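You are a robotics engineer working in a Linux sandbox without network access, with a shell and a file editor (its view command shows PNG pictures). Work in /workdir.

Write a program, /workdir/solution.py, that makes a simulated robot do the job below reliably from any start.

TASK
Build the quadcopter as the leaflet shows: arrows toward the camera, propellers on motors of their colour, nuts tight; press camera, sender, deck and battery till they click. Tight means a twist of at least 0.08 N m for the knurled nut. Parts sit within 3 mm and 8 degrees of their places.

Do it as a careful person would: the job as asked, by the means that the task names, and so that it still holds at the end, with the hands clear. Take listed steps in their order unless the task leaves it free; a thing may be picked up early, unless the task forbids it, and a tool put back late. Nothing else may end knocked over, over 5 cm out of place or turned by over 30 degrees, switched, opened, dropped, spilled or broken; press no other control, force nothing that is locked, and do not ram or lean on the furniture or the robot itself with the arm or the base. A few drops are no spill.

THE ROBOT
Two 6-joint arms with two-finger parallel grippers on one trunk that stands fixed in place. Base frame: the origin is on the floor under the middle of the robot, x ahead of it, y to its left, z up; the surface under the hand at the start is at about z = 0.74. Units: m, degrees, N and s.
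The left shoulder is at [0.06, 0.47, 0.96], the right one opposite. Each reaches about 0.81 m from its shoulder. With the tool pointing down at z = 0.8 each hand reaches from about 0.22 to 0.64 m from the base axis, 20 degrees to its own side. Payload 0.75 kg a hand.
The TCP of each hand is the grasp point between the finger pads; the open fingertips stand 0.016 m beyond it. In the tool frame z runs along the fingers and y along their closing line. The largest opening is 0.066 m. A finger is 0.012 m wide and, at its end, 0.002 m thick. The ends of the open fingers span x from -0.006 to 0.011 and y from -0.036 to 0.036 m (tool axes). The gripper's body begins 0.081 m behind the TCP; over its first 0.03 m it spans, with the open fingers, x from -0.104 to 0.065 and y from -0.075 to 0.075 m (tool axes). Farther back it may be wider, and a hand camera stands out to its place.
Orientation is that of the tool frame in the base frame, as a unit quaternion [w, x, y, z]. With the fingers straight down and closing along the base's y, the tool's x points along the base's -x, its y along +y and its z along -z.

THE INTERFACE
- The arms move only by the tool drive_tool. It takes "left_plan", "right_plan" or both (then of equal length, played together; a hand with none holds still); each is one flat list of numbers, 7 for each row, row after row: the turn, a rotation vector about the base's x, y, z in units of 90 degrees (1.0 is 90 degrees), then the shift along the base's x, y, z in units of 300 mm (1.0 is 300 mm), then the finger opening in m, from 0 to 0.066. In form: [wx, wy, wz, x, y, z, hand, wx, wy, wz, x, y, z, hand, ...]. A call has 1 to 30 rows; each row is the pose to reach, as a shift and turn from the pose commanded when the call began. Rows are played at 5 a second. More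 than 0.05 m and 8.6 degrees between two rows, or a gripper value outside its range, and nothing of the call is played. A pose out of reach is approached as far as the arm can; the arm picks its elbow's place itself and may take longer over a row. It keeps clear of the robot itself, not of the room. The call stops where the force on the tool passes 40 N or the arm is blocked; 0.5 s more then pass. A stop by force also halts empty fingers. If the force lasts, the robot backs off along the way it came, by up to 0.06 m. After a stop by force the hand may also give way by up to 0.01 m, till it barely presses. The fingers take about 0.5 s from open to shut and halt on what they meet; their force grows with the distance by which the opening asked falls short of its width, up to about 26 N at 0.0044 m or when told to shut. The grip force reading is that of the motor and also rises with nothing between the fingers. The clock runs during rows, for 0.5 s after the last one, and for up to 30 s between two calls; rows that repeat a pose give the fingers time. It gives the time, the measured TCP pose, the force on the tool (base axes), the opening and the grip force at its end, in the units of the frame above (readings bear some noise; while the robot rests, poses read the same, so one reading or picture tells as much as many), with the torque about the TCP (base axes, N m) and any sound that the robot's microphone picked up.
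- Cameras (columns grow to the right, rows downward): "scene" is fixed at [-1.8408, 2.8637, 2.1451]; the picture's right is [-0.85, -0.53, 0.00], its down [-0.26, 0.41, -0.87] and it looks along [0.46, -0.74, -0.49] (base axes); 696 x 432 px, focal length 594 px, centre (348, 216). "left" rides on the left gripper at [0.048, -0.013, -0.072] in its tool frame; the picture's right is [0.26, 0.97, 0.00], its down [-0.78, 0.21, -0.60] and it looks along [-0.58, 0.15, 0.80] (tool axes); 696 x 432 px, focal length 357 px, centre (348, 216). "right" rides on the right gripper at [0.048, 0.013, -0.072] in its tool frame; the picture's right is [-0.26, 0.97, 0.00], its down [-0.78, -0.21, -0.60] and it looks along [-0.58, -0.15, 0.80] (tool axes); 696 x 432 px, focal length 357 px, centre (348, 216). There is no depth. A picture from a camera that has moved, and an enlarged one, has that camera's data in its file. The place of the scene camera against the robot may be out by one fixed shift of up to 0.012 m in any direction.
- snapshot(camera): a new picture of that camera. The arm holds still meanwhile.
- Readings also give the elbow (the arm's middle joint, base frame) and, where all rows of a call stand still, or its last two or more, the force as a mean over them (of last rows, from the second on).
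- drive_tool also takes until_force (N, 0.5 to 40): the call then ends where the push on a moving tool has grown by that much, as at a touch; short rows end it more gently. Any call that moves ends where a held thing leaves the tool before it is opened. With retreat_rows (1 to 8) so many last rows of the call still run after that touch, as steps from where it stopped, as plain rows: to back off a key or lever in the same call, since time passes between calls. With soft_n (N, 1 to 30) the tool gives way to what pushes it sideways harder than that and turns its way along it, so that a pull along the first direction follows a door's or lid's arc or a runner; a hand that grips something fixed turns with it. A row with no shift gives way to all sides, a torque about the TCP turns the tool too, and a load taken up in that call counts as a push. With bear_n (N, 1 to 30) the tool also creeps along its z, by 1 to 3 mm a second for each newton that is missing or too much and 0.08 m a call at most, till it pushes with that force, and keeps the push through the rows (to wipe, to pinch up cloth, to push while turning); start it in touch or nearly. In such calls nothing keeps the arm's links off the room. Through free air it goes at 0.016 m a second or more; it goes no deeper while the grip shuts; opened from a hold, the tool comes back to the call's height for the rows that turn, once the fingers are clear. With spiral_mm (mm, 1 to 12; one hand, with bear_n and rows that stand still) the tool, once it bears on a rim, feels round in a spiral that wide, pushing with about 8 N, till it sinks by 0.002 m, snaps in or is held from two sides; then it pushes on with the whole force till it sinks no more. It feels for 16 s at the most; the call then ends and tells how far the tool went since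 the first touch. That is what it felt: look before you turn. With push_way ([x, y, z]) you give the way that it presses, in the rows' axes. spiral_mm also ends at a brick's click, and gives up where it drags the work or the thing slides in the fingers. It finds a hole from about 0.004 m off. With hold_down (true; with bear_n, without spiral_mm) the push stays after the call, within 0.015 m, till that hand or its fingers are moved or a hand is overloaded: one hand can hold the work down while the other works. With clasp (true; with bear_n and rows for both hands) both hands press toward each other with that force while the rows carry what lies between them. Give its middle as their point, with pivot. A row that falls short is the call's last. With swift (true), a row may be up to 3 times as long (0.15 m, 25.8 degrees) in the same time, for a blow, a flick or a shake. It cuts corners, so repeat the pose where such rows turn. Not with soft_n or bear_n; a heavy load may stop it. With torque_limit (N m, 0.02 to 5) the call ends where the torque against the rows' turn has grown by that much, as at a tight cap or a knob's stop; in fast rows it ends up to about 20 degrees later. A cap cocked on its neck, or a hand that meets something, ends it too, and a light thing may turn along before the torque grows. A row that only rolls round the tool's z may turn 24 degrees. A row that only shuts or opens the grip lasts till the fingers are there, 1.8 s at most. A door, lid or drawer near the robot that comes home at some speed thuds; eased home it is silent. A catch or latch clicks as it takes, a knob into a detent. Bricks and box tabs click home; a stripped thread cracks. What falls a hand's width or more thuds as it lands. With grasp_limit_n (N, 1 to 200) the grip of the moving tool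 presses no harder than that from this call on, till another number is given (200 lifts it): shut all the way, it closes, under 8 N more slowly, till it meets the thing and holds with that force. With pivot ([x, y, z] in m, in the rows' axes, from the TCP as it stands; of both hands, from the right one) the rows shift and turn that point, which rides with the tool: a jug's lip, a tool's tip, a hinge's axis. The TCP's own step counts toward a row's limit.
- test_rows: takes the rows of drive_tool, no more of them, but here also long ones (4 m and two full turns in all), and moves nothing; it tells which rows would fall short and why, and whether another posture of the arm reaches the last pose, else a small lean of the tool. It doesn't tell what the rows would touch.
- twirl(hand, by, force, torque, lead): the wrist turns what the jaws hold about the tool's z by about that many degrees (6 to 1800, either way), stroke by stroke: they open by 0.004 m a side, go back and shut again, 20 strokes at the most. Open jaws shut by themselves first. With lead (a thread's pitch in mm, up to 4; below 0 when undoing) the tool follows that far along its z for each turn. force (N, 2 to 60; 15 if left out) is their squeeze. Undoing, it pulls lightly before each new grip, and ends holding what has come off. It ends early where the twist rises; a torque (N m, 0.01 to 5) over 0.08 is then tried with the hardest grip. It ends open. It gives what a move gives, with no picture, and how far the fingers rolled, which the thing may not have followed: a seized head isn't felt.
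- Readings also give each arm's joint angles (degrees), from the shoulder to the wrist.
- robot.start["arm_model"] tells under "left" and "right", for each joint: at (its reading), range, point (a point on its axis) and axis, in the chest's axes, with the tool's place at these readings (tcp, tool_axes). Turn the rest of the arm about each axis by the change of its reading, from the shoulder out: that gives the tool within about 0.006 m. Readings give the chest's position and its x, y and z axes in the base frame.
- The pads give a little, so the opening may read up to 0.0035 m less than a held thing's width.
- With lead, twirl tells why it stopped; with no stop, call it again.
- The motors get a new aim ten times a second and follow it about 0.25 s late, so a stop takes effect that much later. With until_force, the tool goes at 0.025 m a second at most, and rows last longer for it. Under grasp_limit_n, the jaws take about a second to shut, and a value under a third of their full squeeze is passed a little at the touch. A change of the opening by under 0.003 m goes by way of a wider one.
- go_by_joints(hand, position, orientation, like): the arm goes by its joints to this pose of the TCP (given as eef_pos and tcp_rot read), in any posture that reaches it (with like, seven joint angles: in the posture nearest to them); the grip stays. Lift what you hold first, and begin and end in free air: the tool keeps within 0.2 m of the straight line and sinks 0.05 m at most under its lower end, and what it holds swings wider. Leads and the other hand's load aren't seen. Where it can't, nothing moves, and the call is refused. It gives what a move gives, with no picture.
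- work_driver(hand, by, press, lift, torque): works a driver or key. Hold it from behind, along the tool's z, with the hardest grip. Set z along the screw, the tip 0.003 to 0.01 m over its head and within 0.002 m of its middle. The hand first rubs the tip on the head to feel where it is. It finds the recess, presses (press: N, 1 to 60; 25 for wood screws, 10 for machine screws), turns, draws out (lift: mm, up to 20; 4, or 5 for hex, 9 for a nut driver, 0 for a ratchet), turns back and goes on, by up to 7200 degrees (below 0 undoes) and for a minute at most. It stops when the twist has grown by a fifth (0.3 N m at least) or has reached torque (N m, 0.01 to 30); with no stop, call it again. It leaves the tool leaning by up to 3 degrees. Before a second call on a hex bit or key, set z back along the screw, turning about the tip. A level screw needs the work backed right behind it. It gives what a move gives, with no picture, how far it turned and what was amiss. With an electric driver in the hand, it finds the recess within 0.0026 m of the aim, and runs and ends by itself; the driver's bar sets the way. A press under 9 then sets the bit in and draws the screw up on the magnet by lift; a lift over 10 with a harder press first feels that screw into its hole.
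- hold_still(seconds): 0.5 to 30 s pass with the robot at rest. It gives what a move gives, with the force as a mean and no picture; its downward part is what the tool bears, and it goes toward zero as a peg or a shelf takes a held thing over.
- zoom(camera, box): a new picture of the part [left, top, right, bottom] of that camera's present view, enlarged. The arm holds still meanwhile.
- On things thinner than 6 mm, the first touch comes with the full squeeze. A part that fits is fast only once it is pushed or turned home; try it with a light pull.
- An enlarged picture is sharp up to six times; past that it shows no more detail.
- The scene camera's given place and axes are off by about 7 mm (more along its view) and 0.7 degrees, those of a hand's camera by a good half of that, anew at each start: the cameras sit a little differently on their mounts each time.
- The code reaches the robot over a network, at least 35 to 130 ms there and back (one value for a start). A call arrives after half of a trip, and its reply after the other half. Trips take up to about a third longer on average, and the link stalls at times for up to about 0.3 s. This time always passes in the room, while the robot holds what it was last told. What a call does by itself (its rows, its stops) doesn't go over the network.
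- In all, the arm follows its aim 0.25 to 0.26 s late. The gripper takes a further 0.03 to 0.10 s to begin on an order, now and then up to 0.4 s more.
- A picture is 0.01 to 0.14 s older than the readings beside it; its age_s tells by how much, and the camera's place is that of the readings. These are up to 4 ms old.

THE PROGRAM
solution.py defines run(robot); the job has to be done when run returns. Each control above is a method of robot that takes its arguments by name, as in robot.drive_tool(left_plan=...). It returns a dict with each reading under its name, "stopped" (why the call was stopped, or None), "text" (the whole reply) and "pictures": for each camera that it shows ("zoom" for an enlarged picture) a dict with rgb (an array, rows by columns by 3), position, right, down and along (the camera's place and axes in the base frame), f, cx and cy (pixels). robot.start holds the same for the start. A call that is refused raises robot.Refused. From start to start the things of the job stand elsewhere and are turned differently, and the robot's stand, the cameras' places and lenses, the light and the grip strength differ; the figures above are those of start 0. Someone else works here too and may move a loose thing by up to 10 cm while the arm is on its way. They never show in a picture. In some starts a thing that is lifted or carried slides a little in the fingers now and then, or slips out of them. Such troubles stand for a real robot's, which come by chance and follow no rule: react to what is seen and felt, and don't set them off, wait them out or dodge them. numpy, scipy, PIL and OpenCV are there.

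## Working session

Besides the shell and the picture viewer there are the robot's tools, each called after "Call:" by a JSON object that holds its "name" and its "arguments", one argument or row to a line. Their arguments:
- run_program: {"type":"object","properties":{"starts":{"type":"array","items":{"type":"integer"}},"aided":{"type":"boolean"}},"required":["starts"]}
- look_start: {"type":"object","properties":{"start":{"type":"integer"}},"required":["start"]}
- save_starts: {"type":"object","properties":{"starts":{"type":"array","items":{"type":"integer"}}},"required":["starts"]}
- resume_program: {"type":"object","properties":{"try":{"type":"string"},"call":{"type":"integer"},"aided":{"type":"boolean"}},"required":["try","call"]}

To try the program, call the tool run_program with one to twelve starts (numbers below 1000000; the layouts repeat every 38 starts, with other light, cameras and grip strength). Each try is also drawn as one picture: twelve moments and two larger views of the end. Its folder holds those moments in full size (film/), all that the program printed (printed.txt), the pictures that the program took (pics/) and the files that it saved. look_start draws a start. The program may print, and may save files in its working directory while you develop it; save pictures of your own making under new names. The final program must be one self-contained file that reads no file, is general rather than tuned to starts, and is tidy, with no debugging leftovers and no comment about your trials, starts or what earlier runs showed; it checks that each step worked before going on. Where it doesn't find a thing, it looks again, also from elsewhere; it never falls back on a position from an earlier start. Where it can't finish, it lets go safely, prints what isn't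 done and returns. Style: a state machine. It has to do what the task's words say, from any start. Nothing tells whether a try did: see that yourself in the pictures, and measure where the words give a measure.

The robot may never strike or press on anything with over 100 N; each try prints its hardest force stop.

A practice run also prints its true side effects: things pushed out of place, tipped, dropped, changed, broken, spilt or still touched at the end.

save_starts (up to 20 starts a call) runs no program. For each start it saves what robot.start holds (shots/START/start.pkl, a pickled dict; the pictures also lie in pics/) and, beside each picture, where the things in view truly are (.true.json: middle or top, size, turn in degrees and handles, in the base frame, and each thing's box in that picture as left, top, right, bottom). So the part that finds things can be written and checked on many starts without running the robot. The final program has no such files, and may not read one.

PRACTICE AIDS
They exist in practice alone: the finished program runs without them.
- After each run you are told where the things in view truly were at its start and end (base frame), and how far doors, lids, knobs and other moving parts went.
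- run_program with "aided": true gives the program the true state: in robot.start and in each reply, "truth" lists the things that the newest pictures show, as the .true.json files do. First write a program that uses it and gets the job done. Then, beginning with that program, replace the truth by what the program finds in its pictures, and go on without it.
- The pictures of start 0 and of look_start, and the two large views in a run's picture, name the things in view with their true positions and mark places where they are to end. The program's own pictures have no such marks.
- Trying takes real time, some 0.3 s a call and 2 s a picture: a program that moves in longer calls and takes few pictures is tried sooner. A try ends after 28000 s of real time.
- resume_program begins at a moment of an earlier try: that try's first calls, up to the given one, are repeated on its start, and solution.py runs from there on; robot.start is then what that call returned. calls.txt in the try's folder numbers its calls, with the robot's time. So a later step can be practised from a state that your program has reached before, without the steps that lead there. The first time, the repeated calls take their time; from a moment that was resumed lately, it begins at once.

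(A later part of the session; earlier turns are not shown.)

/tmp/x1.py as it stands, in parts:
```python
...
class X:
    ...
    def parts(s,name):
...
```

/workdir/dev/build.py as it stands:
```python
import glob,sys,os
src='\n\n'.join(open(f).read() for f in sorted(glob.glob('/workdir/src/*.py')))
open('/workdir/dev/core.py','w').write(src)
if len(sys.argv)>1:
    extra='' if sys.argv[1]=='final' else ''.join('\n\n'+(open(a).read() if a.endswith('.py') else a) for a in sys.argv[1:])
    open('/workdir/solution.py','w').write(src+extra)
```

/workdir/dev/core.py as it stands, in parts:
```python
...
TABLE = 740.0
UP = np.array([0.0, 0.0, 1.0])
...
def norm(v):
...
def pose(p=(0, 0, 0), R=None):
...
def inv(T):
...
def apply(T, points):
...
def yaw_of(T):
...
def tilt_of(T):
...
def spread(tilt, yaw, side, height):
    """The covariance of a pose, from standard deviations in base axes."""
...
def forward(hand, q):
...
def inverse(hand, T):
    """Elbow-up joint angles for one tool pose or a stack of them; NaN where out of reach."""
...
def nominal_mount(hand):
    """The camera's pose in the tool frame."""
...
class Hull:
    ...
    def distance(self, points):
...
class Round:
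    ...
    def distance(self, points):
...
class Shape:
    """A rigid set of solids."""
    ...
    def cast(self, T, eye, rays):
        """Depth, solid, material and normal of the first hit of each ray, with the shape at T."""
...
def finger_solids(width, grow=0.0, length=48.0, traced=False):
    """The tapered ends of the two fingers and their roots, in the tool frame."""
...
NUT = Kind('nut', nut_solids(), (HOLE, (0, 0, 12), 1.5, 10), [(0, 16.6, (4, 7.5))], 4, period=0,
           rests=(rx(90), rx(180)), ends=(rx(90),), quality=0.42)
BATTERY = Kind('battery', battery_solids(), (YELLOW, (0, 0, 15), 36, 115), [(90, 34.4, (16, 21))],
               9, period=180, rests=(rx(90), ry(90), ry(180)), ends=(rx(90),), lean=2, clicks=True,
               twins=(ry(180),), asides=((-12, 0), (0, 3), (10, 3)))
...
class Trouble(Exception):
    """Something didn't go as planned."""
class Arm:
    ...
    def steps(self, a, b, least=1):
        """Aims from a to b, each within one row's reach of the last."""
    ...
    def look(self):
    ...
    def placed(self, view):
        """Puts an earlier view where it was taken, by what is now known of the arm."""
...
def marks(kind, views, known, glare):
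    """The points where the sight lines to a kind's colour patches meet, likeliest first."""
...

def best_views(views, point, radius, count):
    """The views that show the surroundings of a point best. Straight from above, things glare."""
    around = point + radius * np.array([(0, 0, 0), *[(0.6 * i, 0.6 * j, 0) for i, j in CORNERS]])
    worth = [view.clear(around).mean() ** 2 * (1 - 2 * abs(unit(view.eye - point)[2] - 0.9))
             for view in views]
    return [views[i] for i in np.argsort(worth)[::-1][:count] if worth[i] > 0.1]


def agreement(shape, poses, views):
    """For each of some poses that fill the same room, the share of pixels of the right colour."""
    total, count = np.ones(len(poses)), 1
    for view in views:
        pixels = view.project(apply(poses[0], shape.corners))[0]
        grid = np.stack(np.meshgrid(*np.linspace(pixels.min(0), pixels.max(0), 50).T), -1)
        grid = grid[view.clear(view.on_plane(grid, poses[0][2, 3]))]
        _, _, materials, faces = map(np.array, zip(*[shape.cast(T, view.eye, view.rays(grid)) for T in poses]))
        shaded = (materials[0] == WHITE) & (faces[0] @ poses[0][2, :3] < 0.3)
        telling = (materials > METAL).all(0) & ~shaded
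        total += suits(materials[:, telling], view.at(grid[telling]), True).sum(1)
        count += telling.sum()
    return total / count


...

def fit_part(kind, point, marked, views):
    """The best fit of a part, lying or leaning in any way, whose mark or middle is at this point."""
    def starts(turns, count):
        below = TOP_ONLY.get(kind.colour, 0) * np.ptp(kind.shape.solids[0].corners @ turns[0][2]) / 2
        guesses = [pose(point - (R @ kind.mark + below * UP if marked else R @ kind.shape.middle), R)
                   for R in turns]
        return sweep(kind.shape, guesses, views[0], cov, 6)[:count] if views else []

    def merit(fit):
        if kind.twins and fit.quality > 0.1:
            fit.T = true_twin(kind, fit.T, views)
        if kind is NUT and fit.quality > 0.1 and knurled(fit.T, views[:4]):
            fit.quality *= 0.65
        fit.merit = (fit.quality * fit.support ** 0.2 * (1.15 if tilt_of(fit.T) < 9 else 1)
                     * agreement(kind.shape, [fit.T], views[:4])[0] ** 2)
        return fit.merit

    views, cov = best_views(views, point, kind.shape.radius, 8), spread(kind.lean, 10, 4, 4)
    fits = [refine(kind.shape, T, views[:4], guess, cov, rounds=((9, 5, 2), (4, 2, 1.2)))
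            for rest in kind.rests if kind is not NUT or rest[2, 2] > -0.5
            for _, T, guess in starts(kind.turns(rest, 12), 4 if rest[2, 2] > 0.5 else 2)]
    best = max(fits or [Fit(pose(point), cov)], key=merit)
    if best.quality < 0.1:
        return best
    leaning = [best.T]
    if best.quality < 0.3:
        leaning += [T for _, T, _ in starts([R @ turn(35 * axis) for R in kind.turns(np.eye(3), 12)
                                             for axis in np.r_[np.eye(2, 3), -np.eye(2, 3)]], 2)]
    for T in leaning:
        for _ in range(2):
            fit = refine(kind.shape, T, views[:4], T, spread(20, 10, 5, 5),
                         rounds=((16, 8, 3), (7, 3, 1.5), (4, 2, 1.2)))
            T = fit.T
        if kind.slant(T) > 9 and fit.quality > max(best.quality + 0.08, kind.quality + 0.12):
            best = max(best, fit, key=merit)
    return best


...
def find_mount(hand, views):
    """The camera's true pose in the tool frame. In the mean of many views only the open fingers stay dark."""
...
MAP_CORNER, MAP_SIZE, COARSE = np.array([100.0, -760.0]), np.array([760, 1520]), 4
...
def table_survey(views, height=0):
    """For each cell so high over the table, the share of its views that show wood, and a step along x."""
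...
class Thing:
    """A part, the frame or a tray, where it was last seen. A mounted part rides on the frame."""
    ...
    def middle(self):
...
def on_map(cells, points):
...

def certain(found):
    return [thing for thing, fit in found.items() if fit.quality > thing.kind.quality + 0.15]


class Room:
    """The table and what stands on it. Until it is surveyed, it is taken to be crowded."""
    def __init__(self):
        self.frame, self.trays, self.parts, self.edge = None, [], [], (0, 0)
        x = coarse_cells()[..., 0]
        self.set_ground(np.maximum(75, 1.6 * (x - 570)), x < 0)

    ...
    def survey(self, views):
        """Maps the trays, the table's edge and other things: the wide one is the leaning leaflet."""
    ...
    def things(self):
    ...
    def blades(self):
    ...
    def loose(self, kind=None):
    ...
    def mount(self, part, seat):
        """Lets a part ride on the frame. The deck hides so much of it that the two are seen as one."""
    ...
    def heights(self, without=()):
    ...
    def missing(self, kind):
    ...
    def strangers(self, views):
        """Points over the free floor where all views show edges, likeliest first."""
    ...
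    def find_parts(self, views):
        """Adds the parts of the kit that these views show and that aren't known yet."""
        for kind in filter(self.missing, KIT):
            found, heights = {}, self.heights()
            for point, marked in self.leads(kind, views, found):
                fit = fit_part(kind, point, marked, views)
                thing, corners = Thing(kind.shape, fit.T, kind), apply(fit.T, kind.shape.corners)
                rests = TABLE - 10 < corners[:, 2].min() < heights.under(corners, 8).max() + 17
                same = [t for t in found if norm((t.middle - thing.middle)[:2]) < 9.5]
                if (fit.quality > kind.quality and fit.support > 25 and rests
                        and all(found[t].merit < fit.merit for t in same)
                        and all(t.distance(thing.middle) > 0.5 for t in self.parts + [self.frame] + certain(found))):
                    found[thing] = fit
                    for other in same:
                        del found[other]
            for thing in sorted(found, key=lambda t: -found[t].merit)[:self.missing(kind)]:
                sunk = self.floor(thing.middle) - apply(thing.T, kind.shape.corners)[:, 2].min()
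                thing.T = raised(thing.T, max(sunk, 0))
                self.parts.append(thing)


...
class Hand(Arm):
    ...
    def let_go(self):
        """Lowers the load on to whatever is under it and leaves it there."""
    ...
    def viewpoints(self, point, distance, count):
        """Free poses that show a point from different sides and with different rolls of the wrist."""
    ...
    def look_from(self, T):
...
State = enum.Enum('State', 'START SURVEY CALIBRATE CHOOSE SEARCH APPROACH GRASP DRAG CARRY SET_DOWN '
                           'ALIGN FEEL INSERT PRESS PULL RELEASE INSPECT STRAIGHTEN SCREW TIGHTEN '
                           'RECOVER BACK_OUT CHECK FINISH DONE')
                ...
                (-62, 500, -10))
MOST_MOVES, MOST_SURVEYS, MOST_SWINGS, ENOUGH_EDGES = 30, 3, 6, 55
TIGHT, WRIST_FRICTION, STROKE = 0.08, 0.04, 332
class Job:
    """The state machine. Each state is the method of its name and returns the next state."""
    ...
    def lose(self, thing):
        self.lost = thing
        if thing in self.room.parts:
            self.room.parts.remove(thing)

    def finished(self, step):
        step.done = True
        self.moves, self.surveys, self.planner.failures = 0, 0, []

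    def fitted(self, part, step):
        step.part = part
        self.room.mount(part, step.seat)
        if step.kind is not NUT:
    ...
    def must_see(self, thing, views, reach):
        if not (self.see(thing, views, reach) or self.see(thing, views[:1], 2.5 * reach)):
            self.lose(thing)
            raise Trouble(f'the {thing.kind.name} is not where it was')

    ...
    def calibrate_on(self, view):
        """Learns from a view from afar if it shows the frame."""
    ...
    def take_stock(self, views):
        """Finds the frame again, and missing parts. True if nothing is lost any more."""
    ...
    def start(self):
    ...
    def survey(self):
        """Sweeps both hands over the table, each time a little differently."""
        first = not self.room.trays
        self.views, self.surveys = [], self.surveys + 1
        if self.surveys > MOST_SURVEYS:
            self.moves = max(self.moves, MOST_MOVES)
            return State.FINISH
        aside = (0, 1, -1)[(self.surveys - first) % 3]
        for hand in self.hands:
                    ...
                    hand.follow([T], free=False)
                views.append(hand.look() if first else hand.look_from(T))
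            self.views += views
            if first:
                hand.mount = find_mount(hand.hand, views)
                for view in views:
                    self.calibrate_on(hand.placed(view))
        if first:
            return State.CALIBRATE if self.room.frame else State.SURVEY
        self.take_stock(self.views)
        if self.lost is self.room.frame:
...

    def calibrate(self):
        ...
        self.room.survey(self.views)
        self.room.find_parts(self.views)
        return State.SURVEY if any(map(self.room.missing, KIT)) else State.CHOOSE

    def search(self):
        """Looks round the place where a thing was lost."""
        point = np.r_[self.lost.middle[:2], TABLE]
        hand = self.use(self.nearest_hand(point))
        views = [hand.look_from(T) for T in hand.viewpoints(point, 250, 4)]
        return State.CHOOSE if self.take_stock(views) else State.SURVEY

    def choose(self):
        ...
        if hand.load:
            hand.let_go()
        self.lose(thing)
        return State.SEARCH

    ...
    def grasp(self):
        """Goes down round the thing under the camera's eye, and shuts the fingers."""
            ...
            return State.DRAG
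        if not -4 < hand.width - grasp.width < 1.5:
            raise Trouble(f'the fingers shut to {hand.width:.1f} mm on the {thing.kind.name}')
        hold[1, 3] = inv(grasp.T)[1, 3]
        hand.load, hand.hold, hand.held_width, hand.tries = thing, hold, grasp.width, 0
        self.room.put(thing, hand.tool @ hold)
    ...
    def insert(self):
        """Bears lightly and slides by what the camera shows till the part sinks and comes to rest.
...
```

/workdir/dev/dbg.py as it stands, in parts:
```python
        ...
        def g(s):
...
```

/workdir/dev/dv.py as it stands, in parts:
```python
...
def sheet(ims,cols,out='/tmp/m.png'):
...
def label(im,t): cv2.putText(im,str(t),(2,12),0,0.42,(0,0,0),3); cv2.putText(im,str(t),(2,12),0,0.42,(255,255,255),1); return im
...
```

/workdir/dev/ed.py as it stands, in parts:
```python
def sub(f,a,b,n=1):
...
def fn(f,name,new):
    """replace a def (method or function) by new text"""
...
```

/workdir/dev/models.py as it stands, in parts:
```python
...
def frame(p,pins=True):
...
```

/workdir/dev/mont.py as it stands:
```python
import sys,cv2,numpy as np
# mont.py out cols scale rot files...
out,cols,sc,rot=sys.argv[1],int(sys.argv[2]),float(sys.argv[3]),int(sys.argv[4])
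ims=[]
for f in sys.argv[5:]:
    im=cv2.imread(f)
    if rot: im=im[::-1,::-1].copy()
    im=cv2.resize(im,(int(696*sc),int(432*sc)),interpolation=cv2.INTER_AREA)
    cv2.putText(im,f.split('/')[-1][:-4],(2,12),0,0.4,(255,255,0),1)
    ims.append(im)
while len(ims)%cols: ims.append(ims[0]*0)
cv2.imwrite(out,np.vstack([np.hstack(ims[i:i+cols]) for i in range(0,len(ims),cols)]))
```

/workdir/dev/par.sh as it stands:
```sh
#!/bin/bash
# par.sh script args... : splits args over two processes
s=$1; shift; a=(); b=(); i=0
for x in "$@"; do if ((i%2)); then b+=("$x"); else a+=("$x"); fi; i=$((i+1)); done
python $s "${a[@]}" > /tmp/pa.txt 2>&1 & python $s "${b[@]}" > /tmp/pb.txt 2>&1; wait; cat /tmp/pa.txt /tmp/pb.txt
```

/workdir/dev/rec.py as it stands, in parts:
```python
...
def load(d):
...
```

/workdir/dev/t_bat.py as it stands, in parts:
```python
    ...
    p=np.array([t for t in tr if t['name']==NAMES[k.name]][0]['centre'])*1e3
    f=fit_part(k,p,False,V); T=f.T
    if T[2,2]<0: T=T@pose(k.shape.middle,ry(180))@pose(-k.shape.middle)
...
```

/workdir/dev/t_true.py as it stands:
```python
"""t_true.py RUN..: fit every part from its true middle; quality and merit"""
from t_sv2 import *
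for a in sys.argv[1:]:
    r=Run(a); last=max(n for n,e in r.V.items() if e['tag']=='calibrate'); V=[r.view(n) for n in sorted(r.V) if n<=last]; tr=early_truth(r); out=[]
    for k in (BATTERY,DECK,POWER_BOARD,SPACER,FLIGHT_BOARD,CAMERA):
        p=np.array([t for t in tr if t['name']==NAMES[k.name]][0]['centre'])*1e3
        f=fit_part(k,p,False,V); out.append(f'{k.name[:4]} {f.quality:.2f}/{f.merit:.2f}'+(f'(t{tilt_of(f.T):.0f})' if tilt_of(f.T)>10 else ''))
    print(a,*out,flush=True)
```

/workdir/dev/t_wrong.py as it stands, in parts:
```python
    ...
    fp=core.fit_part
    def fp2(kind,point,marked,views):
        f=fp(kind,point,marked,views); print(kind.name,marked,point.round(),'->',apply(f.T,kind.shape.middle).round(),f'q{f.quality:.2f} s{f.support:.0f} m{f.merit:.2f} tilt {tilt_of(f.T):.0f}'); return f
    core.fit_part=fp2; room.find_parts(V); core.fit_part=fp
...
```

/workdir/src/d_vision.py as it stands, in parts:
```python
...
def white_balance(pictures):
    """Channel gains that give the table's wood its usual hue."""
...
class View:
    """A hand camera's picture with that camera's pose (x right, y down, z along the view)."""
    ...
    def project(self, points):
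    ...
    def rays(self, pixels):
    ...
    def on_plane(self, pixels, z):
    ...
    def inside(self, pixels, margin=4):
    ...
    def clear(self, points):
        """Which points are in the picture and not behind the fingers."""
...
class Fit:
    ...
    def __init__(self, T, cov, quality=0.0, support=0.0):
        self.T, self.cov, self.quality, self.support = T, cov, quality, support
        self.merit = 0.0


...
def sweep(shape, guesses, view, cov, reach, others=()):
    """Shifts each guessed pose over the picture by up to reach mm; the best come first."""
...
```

```bash
cd /workdir/dev; cat > fr.py <<'E'
"""replay of FINAL-build runs from pics/ only. Final(run).views(a,b); .job after first survey"""
from dv import *
import json,core,time
class Stub:
    def __init__(s):
        s.start={'stopped':None}
        for h,a,p in (('left',[15.8,5.2,0,93.5,0,82.2,15.7],[.4257,.3665,1.0086]),('right',[53.3,22.5,0,67.5,.1,91,53],[.3385,-.0958,1.0149])):
            s.start.update({h+'_joint angles':a,h+'_eef_pos':p,h+'_width':.066,h+'_contact_force':[0,0,0],h+'_wrist_torque':[0,0,0]})
class Final:
    def __init__(s,run):
        s.d='/workdir/runs/'+run+'/pics/'; s.job=j=Job(Stub()); s.H={h.hand:h for h in j.hands}
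        s.P=sorted((int(f.split('_')[0]),f.split('_')[1][:-4],f[:-4]) for f in os.listdir(s.d) if f.endswith('png') and 'scene' not in f)
        for n,h,f in s.P[:2]: s.H[h].gain=white_balance([cv2.imread(s.d+f+'.png')[...,::-1]])
        s.P=s.P[2:]; V=[s.view(p) for p in s.P[:34]]
        for k,h in enumerate(j.hands):
            h.mount=find_mount(h.hand,V[11*k:11*k+11])
            for v in V[11*k:11*k+11]: j.calibrate_on(h.placed(v))
        for v in V[22:]: j.calibrate_on(v.arm.placed(v))
        s.first=[v.arm.placed(v) for v in V]; j.room.survey(s.first); s.room=j.room
    def view(s,p):
        n,h,f=p; m=json.load(open(s.d+f+'.json')); a=s.H[h]
        R=np.array([m['right'],m['down'],m['along']]).T; u,_,vt=np.linalg.svd(R)
        q=inverse(h,pose(1e3*np.array(m['position']),u@vt)@inv(nominal_mount(h)))
        v=View(dict(m,rgb=cv2.imread(s.d+f+'.png')[...,::-1]),a.gain,a.mount,forward(h,q+a.offsets),Shape(finger_solids(66,.8))); v.arm,v.q,v.n=a,q,n; return v
    def views(s,a,b): return [s.view(p) for p in s.P if a<=p[0]<=b]
def crops(V,p,half,n,size):
    ims=[]
    for v in best_views(V,p,half/2,n):
        c,d=v.project(p); z=2*half*v.f/d
        ims.append(label(cv2.warpAffine(v.rgb[...,::-1],np.array([[size/z,0,size/2-c[0]*size/z],[0,size/z,size/2-c[1]*size/z]]),(size,size),flags=cv2.INTER_CUBIC),str(v.n)))
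    return ims+[np.zeros((size,size,3),np.uint8)]*(n-len(ims))
def verbose(least=0.3):
    fp=core.fit_part
    def fp2(kind,point,marked,views,*a):
        f=fp(kind,point,marked,views,*a)
        if f.quality>least: print('  ',kind.name,marked,point.round(),'->',apply(f.T,kind.shape.middle).round(),f'q{f.quality:.2f} s{f.support:.0f} m{f.merit:.2f} tilt {tilt_of(f.T):.0f}')
        return f
    core.fit_part=fp2
E
cat > t_201.py <<'E'
from fr import *
F=Final('032_start201'); j,room=F.job,F.room
print('frame',room.frame.T[:3,3].round(),yaw_of(room.frame.T),'edge',room.edge,np.round(j.calibration.trusts,1))
room.find_parts(F.first); print([(t.kind.name,t.middle.round().tolist()) for t in room.parts if t.kind is NUT])
cv2.imwrite('/tmp/g.png',np.dstack([room.bare*120,room.ground,room.heights().cells*3]))
bat=room.loose(BATTERY); room.parts=bat
for s in j.steps[:-1]:
    if s.kind is not NUT: t=Thing(s.kind.shape,pose(),s.kind); room.parts.append(t); room.mount(t,s.seat)
miss=Room.missing; room.missing=lambda k: (1-len(room.loose(NUT))) if k is NUT else 0
verbose(); ims=[]
for a,b in ((1147,1190),(1228,1272),(1286,1330)):
    V=F.views(a,b); room.parts=[t for t in room.parts if t.kind is not NUT]; j.take_stock(V); print(a,'frame',room.frame.T[:3,3].round(),round(yaw_of(room.frame.T)),[t.middle.round() for t in room.loose(NUT)])
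    ims+=crops(V,np.array([277,-128,746.]),40,6,230)
sheet(ims,6)
E
grep -q "^import os" dv.py || sed -i '1i import os' dv.py; python t_201.py 2>&1 | head -70
```

```text
frame [430. -83. 740.] -58.66837239668579 edge (np.float64(249.28588066815644), np.float64(0.010000000000000092)) [0.9 0.8 0.9 0.8 0.8 0.2 0.7 0.7 0.9 0.9 0.8 1.  1.  0.9 0.9 0.9 0.4 0.7 0.7 0.8 0.9 0.8 0.8 0.9]
[('nut', [454.0, -279.0, 750.0]), ('nut', [271.0, -272.0, 747.0]), ('nut', [271.0, -419.0, 746.0]), ('nut', [270.0, -101.0, 746.0])]
   nut True [473. -97. 790.] -> [472. -97. 784.] q0.84 s270 m2.95 tilt 0
   nut True [ 310. -124.  790.] -> [ 310. -123.  784.] q0.86 s286 m3.08 tilt 0
   nut True [ 275. -123.  760.] -> [ 273. -133.  755.] q0.45 s95 m1.09 tilt 90
   nut False [670. -66. 750.] -> [671. -63. 754.] q0.41 s95 m1.16 tilt 0
   nut False [ 666. -102.  750.] -> [667. -97. 746.] q0.39 s91 m1.10 tilt 0
   nut False [ 662. -134.  750.] -> [ 672. -140.  744.] q0.65 s77 m1.55 tilt 51
1147 frame [379. -29. 740.] 9 [array([ 672., -140.,  750.])]
   nut True [483.  43. 790.] -> [484.  43. 783.] q0.81 s272 m2.85 tilt 0
   nut True [322.  71. 790.] -> [321.  71. 784.] q0.69 s226 m2.34 tilt 0
   nut True [297. -67. 760.] -> [296. -73. 761.] q0.38 s108 m0.18 tilt 0
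   nut True [ 274. -131.  760.] -> [ 274. -136.  757.] q0.42 s90 m0.94 tilt 90
   nut False [ 666. -102.  750.] -> [ 669. -102.  753.] q0.40 s109 m1.17 tilt 0
   nut False [498.  58. 750.] -> [496.  54. 752.] q0.33 s100 m0.44 tilt 0
   nut False [670. -66. 750.] -> [676. -59. 750.] q0.45 s111 m1.33 tilt 0
   nut False [ 470. -102.  750.] -> [ 462. -105.  751.] q0.34 s104 m0.16 tilt 0
   nut False [ 662. -134.  750.] -> [ 668. -136.  755.] q0.42 s98 m1.22 tilt 0
   nut False [474.  90. 750.] -> [472.  91. 748.] q0.37 s87 m0.90 tilt 90
   nut False [338.  94. 750.] -> [334.  96. 746.] q0.35 s102 m0.43 tilt 0
   nut False [578. 106. 754.] -> [582. 104. 746.] q0.49 s111 m1.27 tilt 90
   nut False [ 274. -122.  750.] -> [ 275. -130.  745.] q0.62 s181 m0.85 tilt 0
1228 frame [388. -24. 740.] 80 [array([676., -59., 750.])]
   nut True [483.  43. 790.] -> [483.  42. 784.] q0.69 s232 m2.35 tilt 0
   nut True [321.  70. 790.] -> [320.  70. 784.] q0.73 s259 m2.54 tilt 0
   nut False [ 470. -102.  750.] -> [467. -99. 741.] q0.38 s84 m0.78 tilt 90
   nut False [ 666. -102.  750.] -> [ 672. -100.  749.] q0.39 s106 m1.15 tilt 0
   nut False [670. -66. 750.] -> [675. -67. 745.] q0.48 s108 m1.22 tilt 90
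   nut False [ 662. -134.  750.] -> [ 667. -138.  752.] q0.61 s103 m1.55 tilt 51
1286 frame [388. -25. 740.] 80 [array([ 667., -138.,  752.])]
```

View /tmp/m.png

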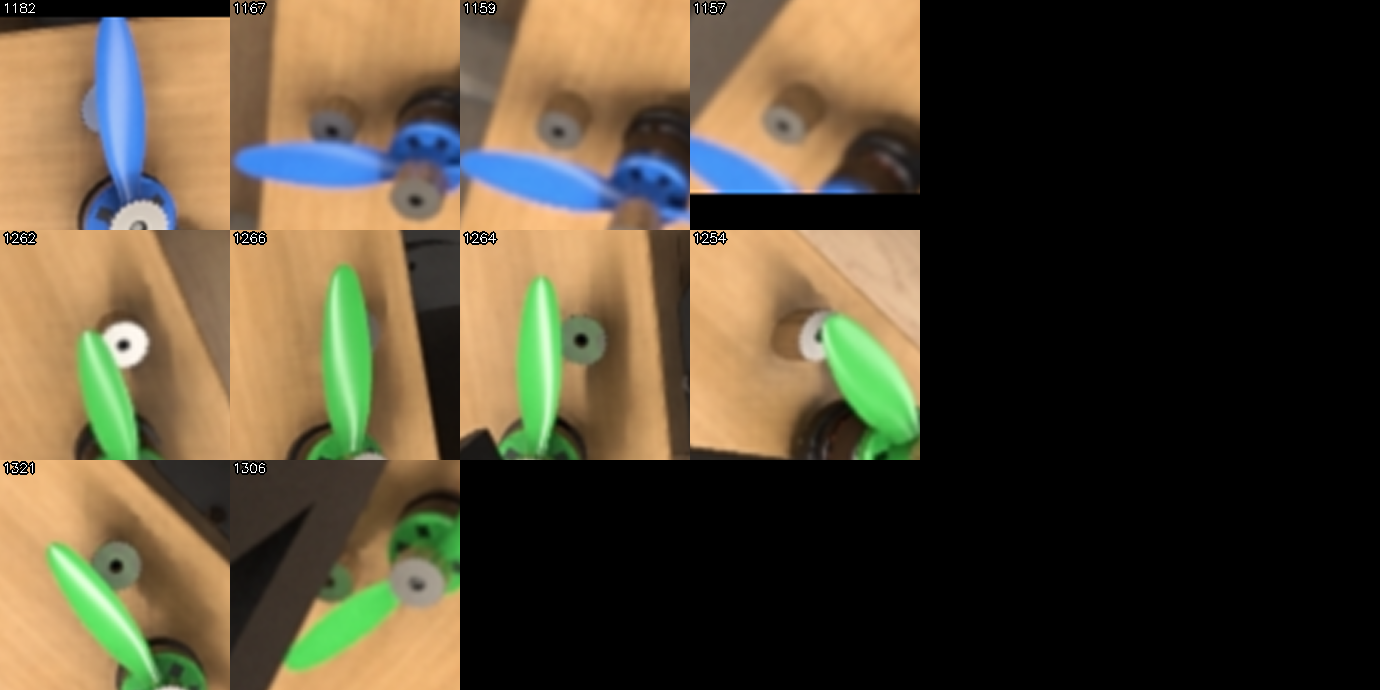

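```bash
cd /workdir/dev; cat > t_201b.py <<'E'
from fr import *
F=Final('032_start201'); j,room=F.job,F.room
p=np.array([273,-115,746.]); near=[]
for q in F.P:
    if 400<q[0]<900:
        v=F.view(q)
        if norm(v.eye-p)<300 and v.clear(p[None])[0]: near.append(v)
print([(v.n,round(norm(v.eye-p))) for v in near])
ims=[]; size=200
for v in near[:18]:
    c,d=v.project(p); z=2*55*v.f/d
    ims.append(label(cv2.warpAffine(v.rgb[...,::-1],np.array([[size/z,0,size/2-c[0]*size/z],[0,size/z,size/2-c[1]*size/z]]),(size,size),flags=cv2.INTER_AREA),str(v.n)))
ims+=[ims[0]*0]*(-len(ims)%6)
ims+=crops(F.first,np.array([667,-138,750.]),40,6,size)
sheet(ims,6)
wood,_=table_survey(F.first)
for y in (-134,-100,-66,0,100):
    pts=np.array([[x,y,740.] for x in range(640,700,4)]); i,jj=((pts[:,:2]-MAP_CORNER)//4).astype(int).T
    print(y,wood[i,jj].round(1),on_map(room.ground,pts))
E
python t_201b.py 2>&1 | head -30
```

```text
[(543, 149), (545, 121), (553, 107), (556, 127), (776, 260), (778, 244), (780, 242), (782, 260), (842, 156), (845, 147), (848, 142), (851, 146), (854, 145), (856, 143), (858, 142), (860, 140), (862, 139), (869, 187), (872, 166), (877, 165), (885, 165), (891, 165), (896, 165)]
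-134 [1.  1.  1.  1.  1.  1.  1.  0.5 0.  0.  0.  0.  0.  0.  0. ] [ 0  0  0  0  0  0  0  0  6 12 18 24 30 36 42]
-100 [1.  1.  1.  1.  1.  1.  1.  1.  0.5 0.1 0.1 0.1 0.2 0.2 0.2] [ 0  0  0  0  0  0  0  0  0  6 12 18 24 30 36]
-66 [1.  1.  1.  1.  1.  1.  1.  1.  1.  0.4 0.  0.  0.  0.  0. ] [ 0  0  0  0  0  0  0  0  0  0  6 12 18 24 30]
0 [0.9 0.8 0.8 0.9 0.9 1.  1.  1.  1.  1.  1.  0.4 0.1 0.  0. ] [ 0  0  0  0  0  0  0  0  0  0  0  6 12 18 24]
100 [0.6 0.7 0.9 1.  0.7 0.6 0.8 0.9 0.9 1.  1.  0.9 0.9 1.  1. ] [0 0 0 0 0 0 0 0 0 0 0 0 0 0 0]
```

View /tmp/m.png

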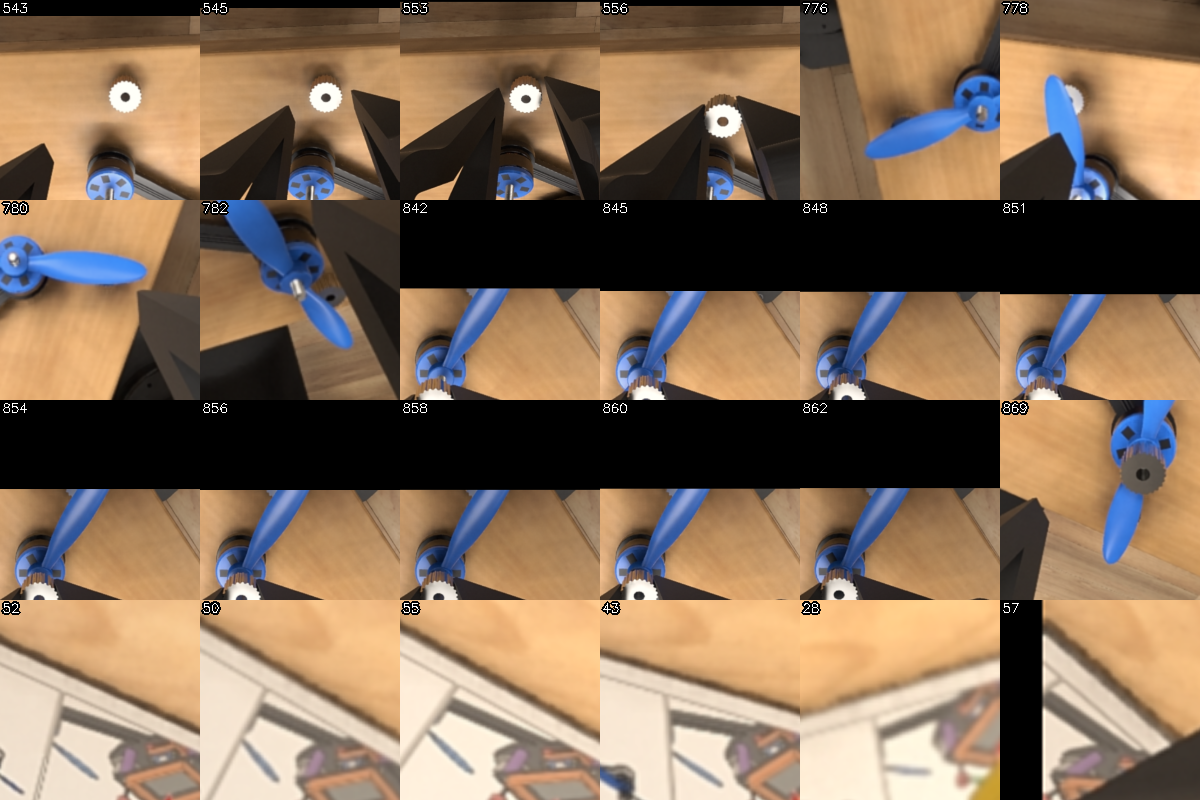

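```bash
cd /workdir/dev
cp core.py /tmp/core_before.py; (./par.sh t_lost.py 0:25 25:50 50:76 76:101 > /tmp/lost_before.txt 2>&1); cat /tmp/lost_before.txt | head -40; sed -n '/^class Shape/,$p' ../src/b_solids.py
```

```text
3 nut tilt 180 away 2 seen 4 -> [(1, 0)] 0s
24 nut tilt 0 away 5 seen 4 -> [] 0s
51 battery tilt 19 away 145 seen 1 -> [(9, 97)] 1s
68 nut tilt 180 away 1 seen 4 -> [(2, 0)] 0s
ok 39 of 43
49 nut tilt 180 away 110 seen 3 -> [(1, 0)] 0s
77 nut tilt 180 away 5 seen 4 -> [(4, 0)] 0s
ok 42 of 44
class Shape:
    """A rigid set of solids."""

    def __init__(self, solids):
        self.solids = solids
        self.corners = np.concatenate([s.corners for s in solids])
        self.middle = (self.corners.min(0) + self.corners.max(0)) / 2
        self.radius = np.linalg.norm(self.corners - self.middle, axis=1).max()
        self.middles = np.array([(s.corners.min(0) + s.corners.max(0)) / 2 for s in solids])
        self.radii = np.array([np.linalg.norm(s.corners - m, axis=1).max() + 0.1
                               for s, m in zip(solids, self.middles)])

    def points(self):
        """Points along the edges, some millimetres apart."""
        points = np.concatenate([self.corners] + [s.samples[:, 0] for s in self.solids])
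        points = points[np.argsort(points[:, 2], kind='stable')]
        return points[np.unique(points // 7, axis=0, return_index=True)[1]]

    def distance(self, points):
        return np.min([solid.distance(points) for solid in self.solids], axis=0)

    def edges(self, eye):
        """All edge samples, and the solid that each belongs to."""
        parts = [(s.edges(eye), i) for i, s in enumerate(self.solids) if s.traced]
        return (np.concatenate([e for e, _ in parts]),
                np.concatenate([np.full(len(e), i) for e, i in parts]))

    def cast(self, T, eye, rays):
        """Depth, solid, material and normal of the first hit of each ray, with the shape at T."""
        eye, rays = apply(inv(T), eye), rays @ T[:3, :3]
        depth, solid = np.full(len(rays), np.inf), np.full(len(rays), -1)
        normal = np.zeros((len(rays), 3))
        toward = self.middles - eye
        near = (toward ** 2).sum(1) - (unit(rays) @ toward.T) ** 2 < self.radii ** 2
        for i in np.flatnonzero(near.any(0)):
            which = np.flatnonzero(near[:, i])
            d, n = self.solids[i].hit(eye, rays[which])
            nearer = d < depth[which]
            which = which[nearer]
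            depth[which], solid[which], normal[which] = d[nearer], i, n[nearer]
        return depth, solid, np.array([s.material for s in self.solids] + [ANY])[solid], normal
```

```bash
cd /workdir/dev; cat > /tmp/e3.py <<'E'
import sys; sys.path.insert(0,'/workdir/dev')
from ed import *
fn('d_','clear','''
    def clear(self, points, others=()):
        """Which points are in the picture and not behind the fingers or some other shapes."""
        pixels, depth = self.project(points)
        free = self.inside(pixels)
        for shape, T in [(self.fingers, self.tool), *others] if self.fingers else ():
            free[free] = shape.cast(T, self.eye, self.rays(pixels[free]))[0] > depth[free]
        return free
''')
sub('f_','def best_views(views, point, radius, count):','def best_views(views, point, radius, count, others=()):')
sub('f_','view.clear(around).mean()','view.clear(around, others).mean()')
sub('f_','def agreement(shape, poses, views):','def agreement(shape, poses, views, others=()):')
sub('f_','grid = grid[view.clear(view.on_plane(grid, poses[0][2, 3]))]','grid = grid[view.clear(view.on_plane(grid, apply(poses[0], shape.middle)[2]), others)]')
sub('f_','def fit_part(kind, point, marked, views):','def fit_part(kind, point, marked, views, others):')
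sub('f_','sweep(kind.shape, guesses, views[0], cov, 6)[:count]','sweep(kind.shape, guesses, views[0], cov, 6, others)[:count]')
sub('f_','agreement(kind.shape, [fit.T], views[:4])[0] ** 2','agreement(kind.shape, [fit.T], views[:4], others)[0] ** 2')
sub('f_','best_views(views, point, kind.shape.radius, 8)','best_views(views, point, kind.shape.radius, 8, others)')
sub('f_','guess, cov, rounds=((9, 5, 2), (4, 2, 1.2)))','guess, cov, others, ((9, 5, 2), (4, 2, 1.2)))')
sub('f_','''T, spread(20, 10, 5, 5),
                         rounds=((16, 8, 3), (7, 3, 1.5), (4, 2, 1.2)))''','''T, spread(20, 10, 5, 5), others,
                         ((16, 8, 3), (7, 3, 1.5), (4, 2, 1.2)))''')
sub('d_','''        self.merit = 0.0
''','''        self.merit, self.certain = 0.0, False
''')
sub('h_','''def certain(found):
    return [thing for thing, fit in found.items() if fit.quality > thing.kind.quality + 0.15]
''','''def certain(found):
    return [thing for thing, fit in found.items() if fit.certain]
''')
sub('h_','''        self.frame, self.trays, self.parts, self.edge = None, [], [], (0, 0)
''','''        self.frame, self.trays, self.parts, self.edge, self.decoys = None, [], [], (0, 0), []
''')
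fn('h_','leads','''
    def doubts(self, point):
        """How often something at this place has looked like a part and been none."""
        return sum(norm((point - decoy)[:2]) < 15 for decoy in self.decoys)

    def leads(self, kind, views, found):
        """The points at which to try a kind of part, and whether each is that of its mark."""
        def sources():
            for glare in (False, True):
                yield marks(kind, views, self.things(), glare), True
            yield sorted(self.strangers(views), key=self.doubts), False

        tried = []
        for points, marked in sources():
            free = (point for point in points if on_map(self.bare, point)
                    and all(norm(point - other) > 3 for other in tried)
                    and all(thing.distance(point) > 3 for thing in self.parts + [self.frame] + certain(found)))
            for point in itertools.islice(free, 16):
                tried.append(point)
                yield point, marked
                if len(certain(found)) >= self.missing(kind):
                    return
''')
sub('h_','''                fit = fit_part(kind, point, marked, views)
                thing, corners = Thing(kind.shape, fit.T, kind), apply(fit.T, kind.shape.corners)
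''','''                over = [(t.shape, t.T) for t in [self.frame] + self.blades() if t.distance(point + 25 * UP) < 30]
                fit = fit_part(kind, point, marked, views, over if point[2] < TABLE + 22 else ())
                thing, corners = Thing(kind.shape, fit.T, kind), apply(fit.T, kind.shape.corners)
                fit.merit *= 0.6 ** self.doubts(thing.middle)
                fit.certain = fit.quality > kind.quality + 0.15 and not self.doubts(thing.middle)
''')
E
python /tmp/e3.py; python build.py; sed -i 's/def fp2(kind,point,marked,views):/def fp2(kind,point,marked,views,*a_):/; s/f=fp(kind,point,marked,views)/f=fp(kind,point,marked,views,*a_)/' t_sv.py t_sv2.py t_wrong.py; sed -i 's/fit_part(k,p,False,V)/fit_part(k,p,False,V,())/' t_true.py t_bat.py
sed -i "s/^cv2.imwrite.*/room.decoys=list(room.strangers(F.first)); print(len(room.decoys),'decoys')/; s/for a,b in ((1147/for a,b in ((776,782),(1147/; s/    V=F.views(a,b); room.parts=\[t for t in room.parts if t.kind is not NUT\];/    V=F.views(a,b); room.parts=[t for t in room.parts if t.kind is not NUT or t.seat is not None];/; s/    if s.kind is not NUT: t=Thing/    if 1: t=Thing/" t_201.py
(python t_201.py > /tmp/201.txt 2>&1 & python t_lost.py 0:101 > /tmp/lost.txt 2>&1; wait); head -60 /tmp/201.txt; head -30 /tmp/lost.txt
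```

```text
frame [430. -83. 740.] -58.66837239668579 edge (np.float64(249.28588066815644), np.float64(0.010000000000000092)) [0.9 0.8 0.9 0.8 0.8 0.2 0.7 0.7 0.9 0.9 0.8 1.  1.  0.9 0.9 0.9 0.4 0.7 0.7 0.8 0.9 0.8 0.8 0.9]
[('nut', [454.0, -279.0, 750.0]), ('nut', [271.0, -272.0, 747.0]), ('nut', [271.0, -419.0, 746.0]), ('nut', [270.0, -101.0, 746.0])]
11 decoys
   nut True [ 270. -264.  760.] -> [ 270. -265.  753.] q0.80 s83 m2.23 tilt 0
776 frame [382. -20. 740.] 12 [array([ 270., -265.,  753.])]
   nut True [ 275. -123.  760.] -> [ 274. -131.  746.] q0.75 s138 m1.85 tilt 0
1147 frame [379. -29. 740.] 9 [array([ 274., -131.,  746.])]
   nut True [ 274. -131.  760.] -> [ 274. -130.  746.] q0.81 s114 m1.82 tilt 0
1228 frame [388. -24. 740.] 80 [array([ 274., -130.,  746.])]
   nut False [ 470. -102.  750.] -> [ 464. -110.  742.] q0.37 s12 m0.62 tilt 90
   nut False [498.  58. 750.] -> [493.  61. 748.] q0.48 s18 m0.94 tilt 0
   nut False [506.  86. 750.] -> [500.  95. 748.] q0.37 s38 m0.70 tilt 90
   nut False [446.  -2. 750.] -> [446.   3. 738.] q0.56 s38 m1.16 tilt 107
   nut False [434. -66. 750.] -> [415. -65. 747.] q0.58 s30 m1.14 tilt 28
   nut False [470.  90. 750.] -> [474.  94. 743.] q0.32 s92 m0.90 tilt 0
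   nut False [494.  22. 750.] -> [486.  30. 753.] q0.33 s14 m0.54 tilt 90
   nut False [ 638. -342.  750.] -> [ 646. -344.  749.] q0.47 s106 m1.19 tilt 90
   nut False [ 430. -110.  750.] -> [ 432. -109.  751.] q0.30 s90 m0.85 tilt 0
   nut False [ 602. -278.  754.] -> [ 600. -274.  748.] q0.38 s79 m0.92 tilt 90
   nut False [ 462. -154.  750.] -> [ 458. -147.  755.] q0.32 s13 m0.61 tilt 0
   nut False [ 346. -262.  750.] -> [ 346. -269.  748.] q0.30 s84 m0.84 tilt 0
   nut False [446. -82. 750.] -> [444. -81. 741.] q0.42 s54 m0.94 tilt 90
   nut False [ 666. -102.  750.] -> [ 672. -100.  749.] q0.39 s106 m1.15 tilt 0
1286 frame [388. -24. 740.] 80 [array([ 646., -344.,  749.])]
3 nut tilt 180 away 2 seen 4 -> [(1, 0)] 0s
24 nut tilt 0 away 5 seen 4 -> [] 0s
49 nut tilt 180 away 110 seen 3 -> [(1, 0)] 0s
51 battery tilt 19 away 145 seen 1 -> [(9, 97)] 1s
68 nut tilt 180 away 1 seen 4 -> [(2, 0)] 0s
77 nut tilt 180 away 5 seen 4 -> [(4, 0)] 0s
ok 81 of 87
```

```bash
cd /workdir/runs/032_start201/pics; L=$(ls | grep png | sort -n | awk -F_ '($1>=556&&$1<=572)||($1>=752&&$1<=778)'); echo $L; for f in $L; do python -c "
import json,sys; m=json.load(open('${f%.png}.json')); print('$f'[:5],[round(1e3*x) for x in m['position']],end='; ')"; done; python ../../../dev/mont.py /tmp/m.png 4 0.5 0 $L
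```

```text
556_right.png 558_right.png 568_right.png 570_right.png 572_right.png 752_right.png 754_right.png 756_right.png 758_right.png 760_right.png 762_right.png 767_right.png 769_right.png 771_right.png 776_right.png 778_right.png
556_r [218, -89, 853]; 558_r [263, -81, 850]; 568_r [264, -79, 863]; 570_r [366, -464, 885]; 572_r [364, -463, 859]; 752_r [234, 56, 871]; 754_r [234, 55, 870]; 756_r [234, 55, 868]; 758_r [234, 56, 867]; 760_r [234, 55, 865]; 762_r [234, 55, 864]; 767_r [234, 55, 901]; 769_r [265, -79, 877]; 771_r [265, -78, 848]; 776_r [333, -36, 983]; 778_r [217, -42, 966]; 
```

View /tmp/m.png

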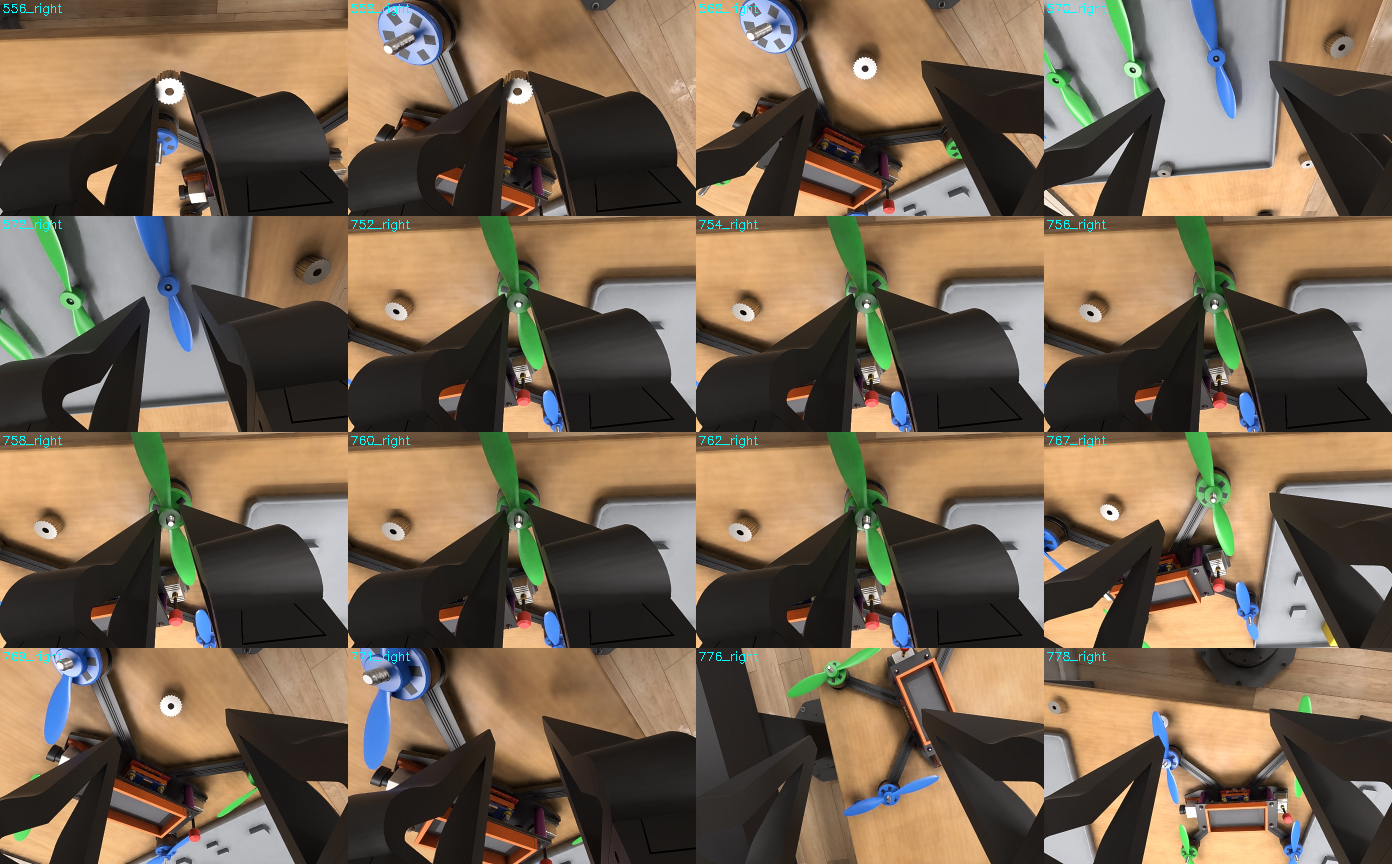

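```bash
cd /workdir/dev; cat > /tmp/e4.py <<'E'
import sys; sys.path.insert(0,'/workdir/dev')
from ed import *
sub('h_','fit.certain = fit.quality > kind.quality + 0.15 and not self.doubts(thing.middle)','fit.certain = fit.quality > kind.quality + 0.15 and fit.support > 60 and not self.doubts(thing.middle)')
sub('k_','= 30, 3, 6, 55','= 30, 5, 6, 55')
sub('k_','''            self.room.parts.remove(thing)

''','''            self.room.parts.remove(thing)

    def doubt(self, thing):
        """Gives a thing up for lost, and notes that what was seen there may be something else."""
        if thing in self.room.parts:
            self.room.decoys.append(thing.middle)
        self.lose(thing)

''')
sub('k_','''            self.lose(thing)
            raise Trouble(f'the {thing.kind.name} is not where it was')''','''            self.doubt(thing)
            raise Trouble(f'the {thing.kind.name} is not where it was')''')
sub('k_','''                views.append(hand.look() if first else hand.look_from(T))
            self.views += views
            if first:
                hand.mount = find_mount(hand.hand, views)
                for view in views:
                    self.calibrate_on(hand.placed(view))
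''','''                views.append(hand.look() if first else hand.look_from(T))
            if first:
                hand.mount = find_mount(hand.hand, views)
                for view in views:
                    self.calibrate_on(hand.placed(view))
            else:
                views += map(hand.look_from, hand.viewpoints(self.room.frame.middle, 280 + 25 * aside, 3 + abs(aside)))
            self.views += views
''')
sub('k_','''        self.room.find_parts(self.views)
        return State.SURVEY if any''','''        self.room.find_parts(self.views)
        self.room.decoys = list(self.room.strangers(self.views))
        return State.SURVEY if any''')
sub('k_','''        point = np.r_[self.lost.middle[:2], TABLE]
''','''        point = np.r_[self.lost.middle[:2], TABLE]
        if self.room.doubts(point) > 1:
            return State.SURVEY
''')
sub('k_','''            hand.let_go()
        self.lose(thing)
''','''            hand.let_go()
        self.doubt(thing)
''')
sub('k_','''        if not -4 < hand.width - grasp.width < 1.5:
''','''        if not -4 < hand.width - grasp.width < 1.5:
            if hand.width < 1:
                self.doubt(thing)
''')
E
python /tmp/e4.py; python build.py; cat ../runs/032_start206/printed.txt; cd ../runs/032_start206; ls pics | grep png | sed 's/.png//' | sort -n | awk -F_ '$1>420&&$1<760{printf "%s%s ",$1,substr($2,1,1)}'; echo; sed -n 1,3p calls.txt; awk '{print $4}' calls.txt | uniq -c | awk '{n+=$1; if($1>9||$2=="go_by_joints") print n,$1,$2}' | head -30
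```

```text
The camera has clicked.
The sender has clicked.
The deck has clicked.
GRASP: something is in the way of the hand
RECOVER: something is in the way of the hand
RECOVER: something is in the way of the hand
RECOVER: something is in the way of the hand
RECOVER: something is in the way of the hand
A nut is tight at 0.13 N m.
A nut is tight at 0.17 N m.
A nut is tight at 0.13 N m.
A nut is tight at 0.16 N m.
The battery has clicked.
The quadcopter is built.
422r 424r 426r 432r 435l 437l 441l 444l 446l 448l 450l 452l 454l 456l 459l 464l 466l 468l 470l 473l 475l 477l 479l 481l 483l 489l 492r 494r 497r 500r 502r 513r 515r 517r 519r 522r 524r 526r 528r 530r 532r 534r 536r 538r 540r 542r 544r 547r 549r 554r 556r 558r 562r 571r 579r 581r 583r 587r 590r 592r 594r 596r 598r 600r 602r 604r 606r 608r 610r 612r 614r 617r 619r 624r 626r 628r 630r 633r 635r 637r 639r 641r 643r 645r 647r 649r 651r 653r 655r 661r 663r 665r 669r 672r 674r 676r 678r 680r 682r 684r 686r 688r 690r 692r 694r 696r 702r 704r 706r 709r 712r 714r 718r 721r 724r 726r 728r 730r 732r 737r 739r 743r 751r 757r 
1 2.2 s drive_tool
2 3.0 s go_by_joints
3 5.4 s drive_tool
2 1 go_by_joints
4 1 go_by_joints
755 17 drive_tool
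866 16 drive_tool
966 14 drive_tool
1075 16 drive_tool
```

```bash
cd /workdir/runs/032_start206/pics; L=$(ls | grep png | sort -n | awk -F_ '($1>=489&&$1<=519)||($1>=554&&$1<=590)'); for f in $L; do python -c "
import json,sys; m=json.load(open('${f%.png}.json')); print('$f'[:5],[round(1e3*x) for x in m['position']],end='; ')"; done; python ../../../dev/mont.py /tmp/m.png 4 0.5 0 $L
```

```text
489_l [386, 2, 903]; 492_r [312, 14, 878]; 494_r [322, 12, 846]; 497_r [321, 14, 830]; 500_r [323, 16, 872]; 502_r [292, 0, 853]; 513_r [294, 1, 867]; 515_r [403, -424, 893]; 517_r [403, -424, 862]; 519_r [402, -424, 845]; 554_r [456, -174, 903]; 556_r [417, 7, 875]; 558_r [417, 5, 845]; 562_r [419, 6, 831]; 571_r [431, -162, 855]; 579_r [430, -162, 892]; 581_r [599, -424, 890]; 583_r [596, -423, 862]; 587_r [597, -424, 847]; 590_r [597, -424, 870]; 
```

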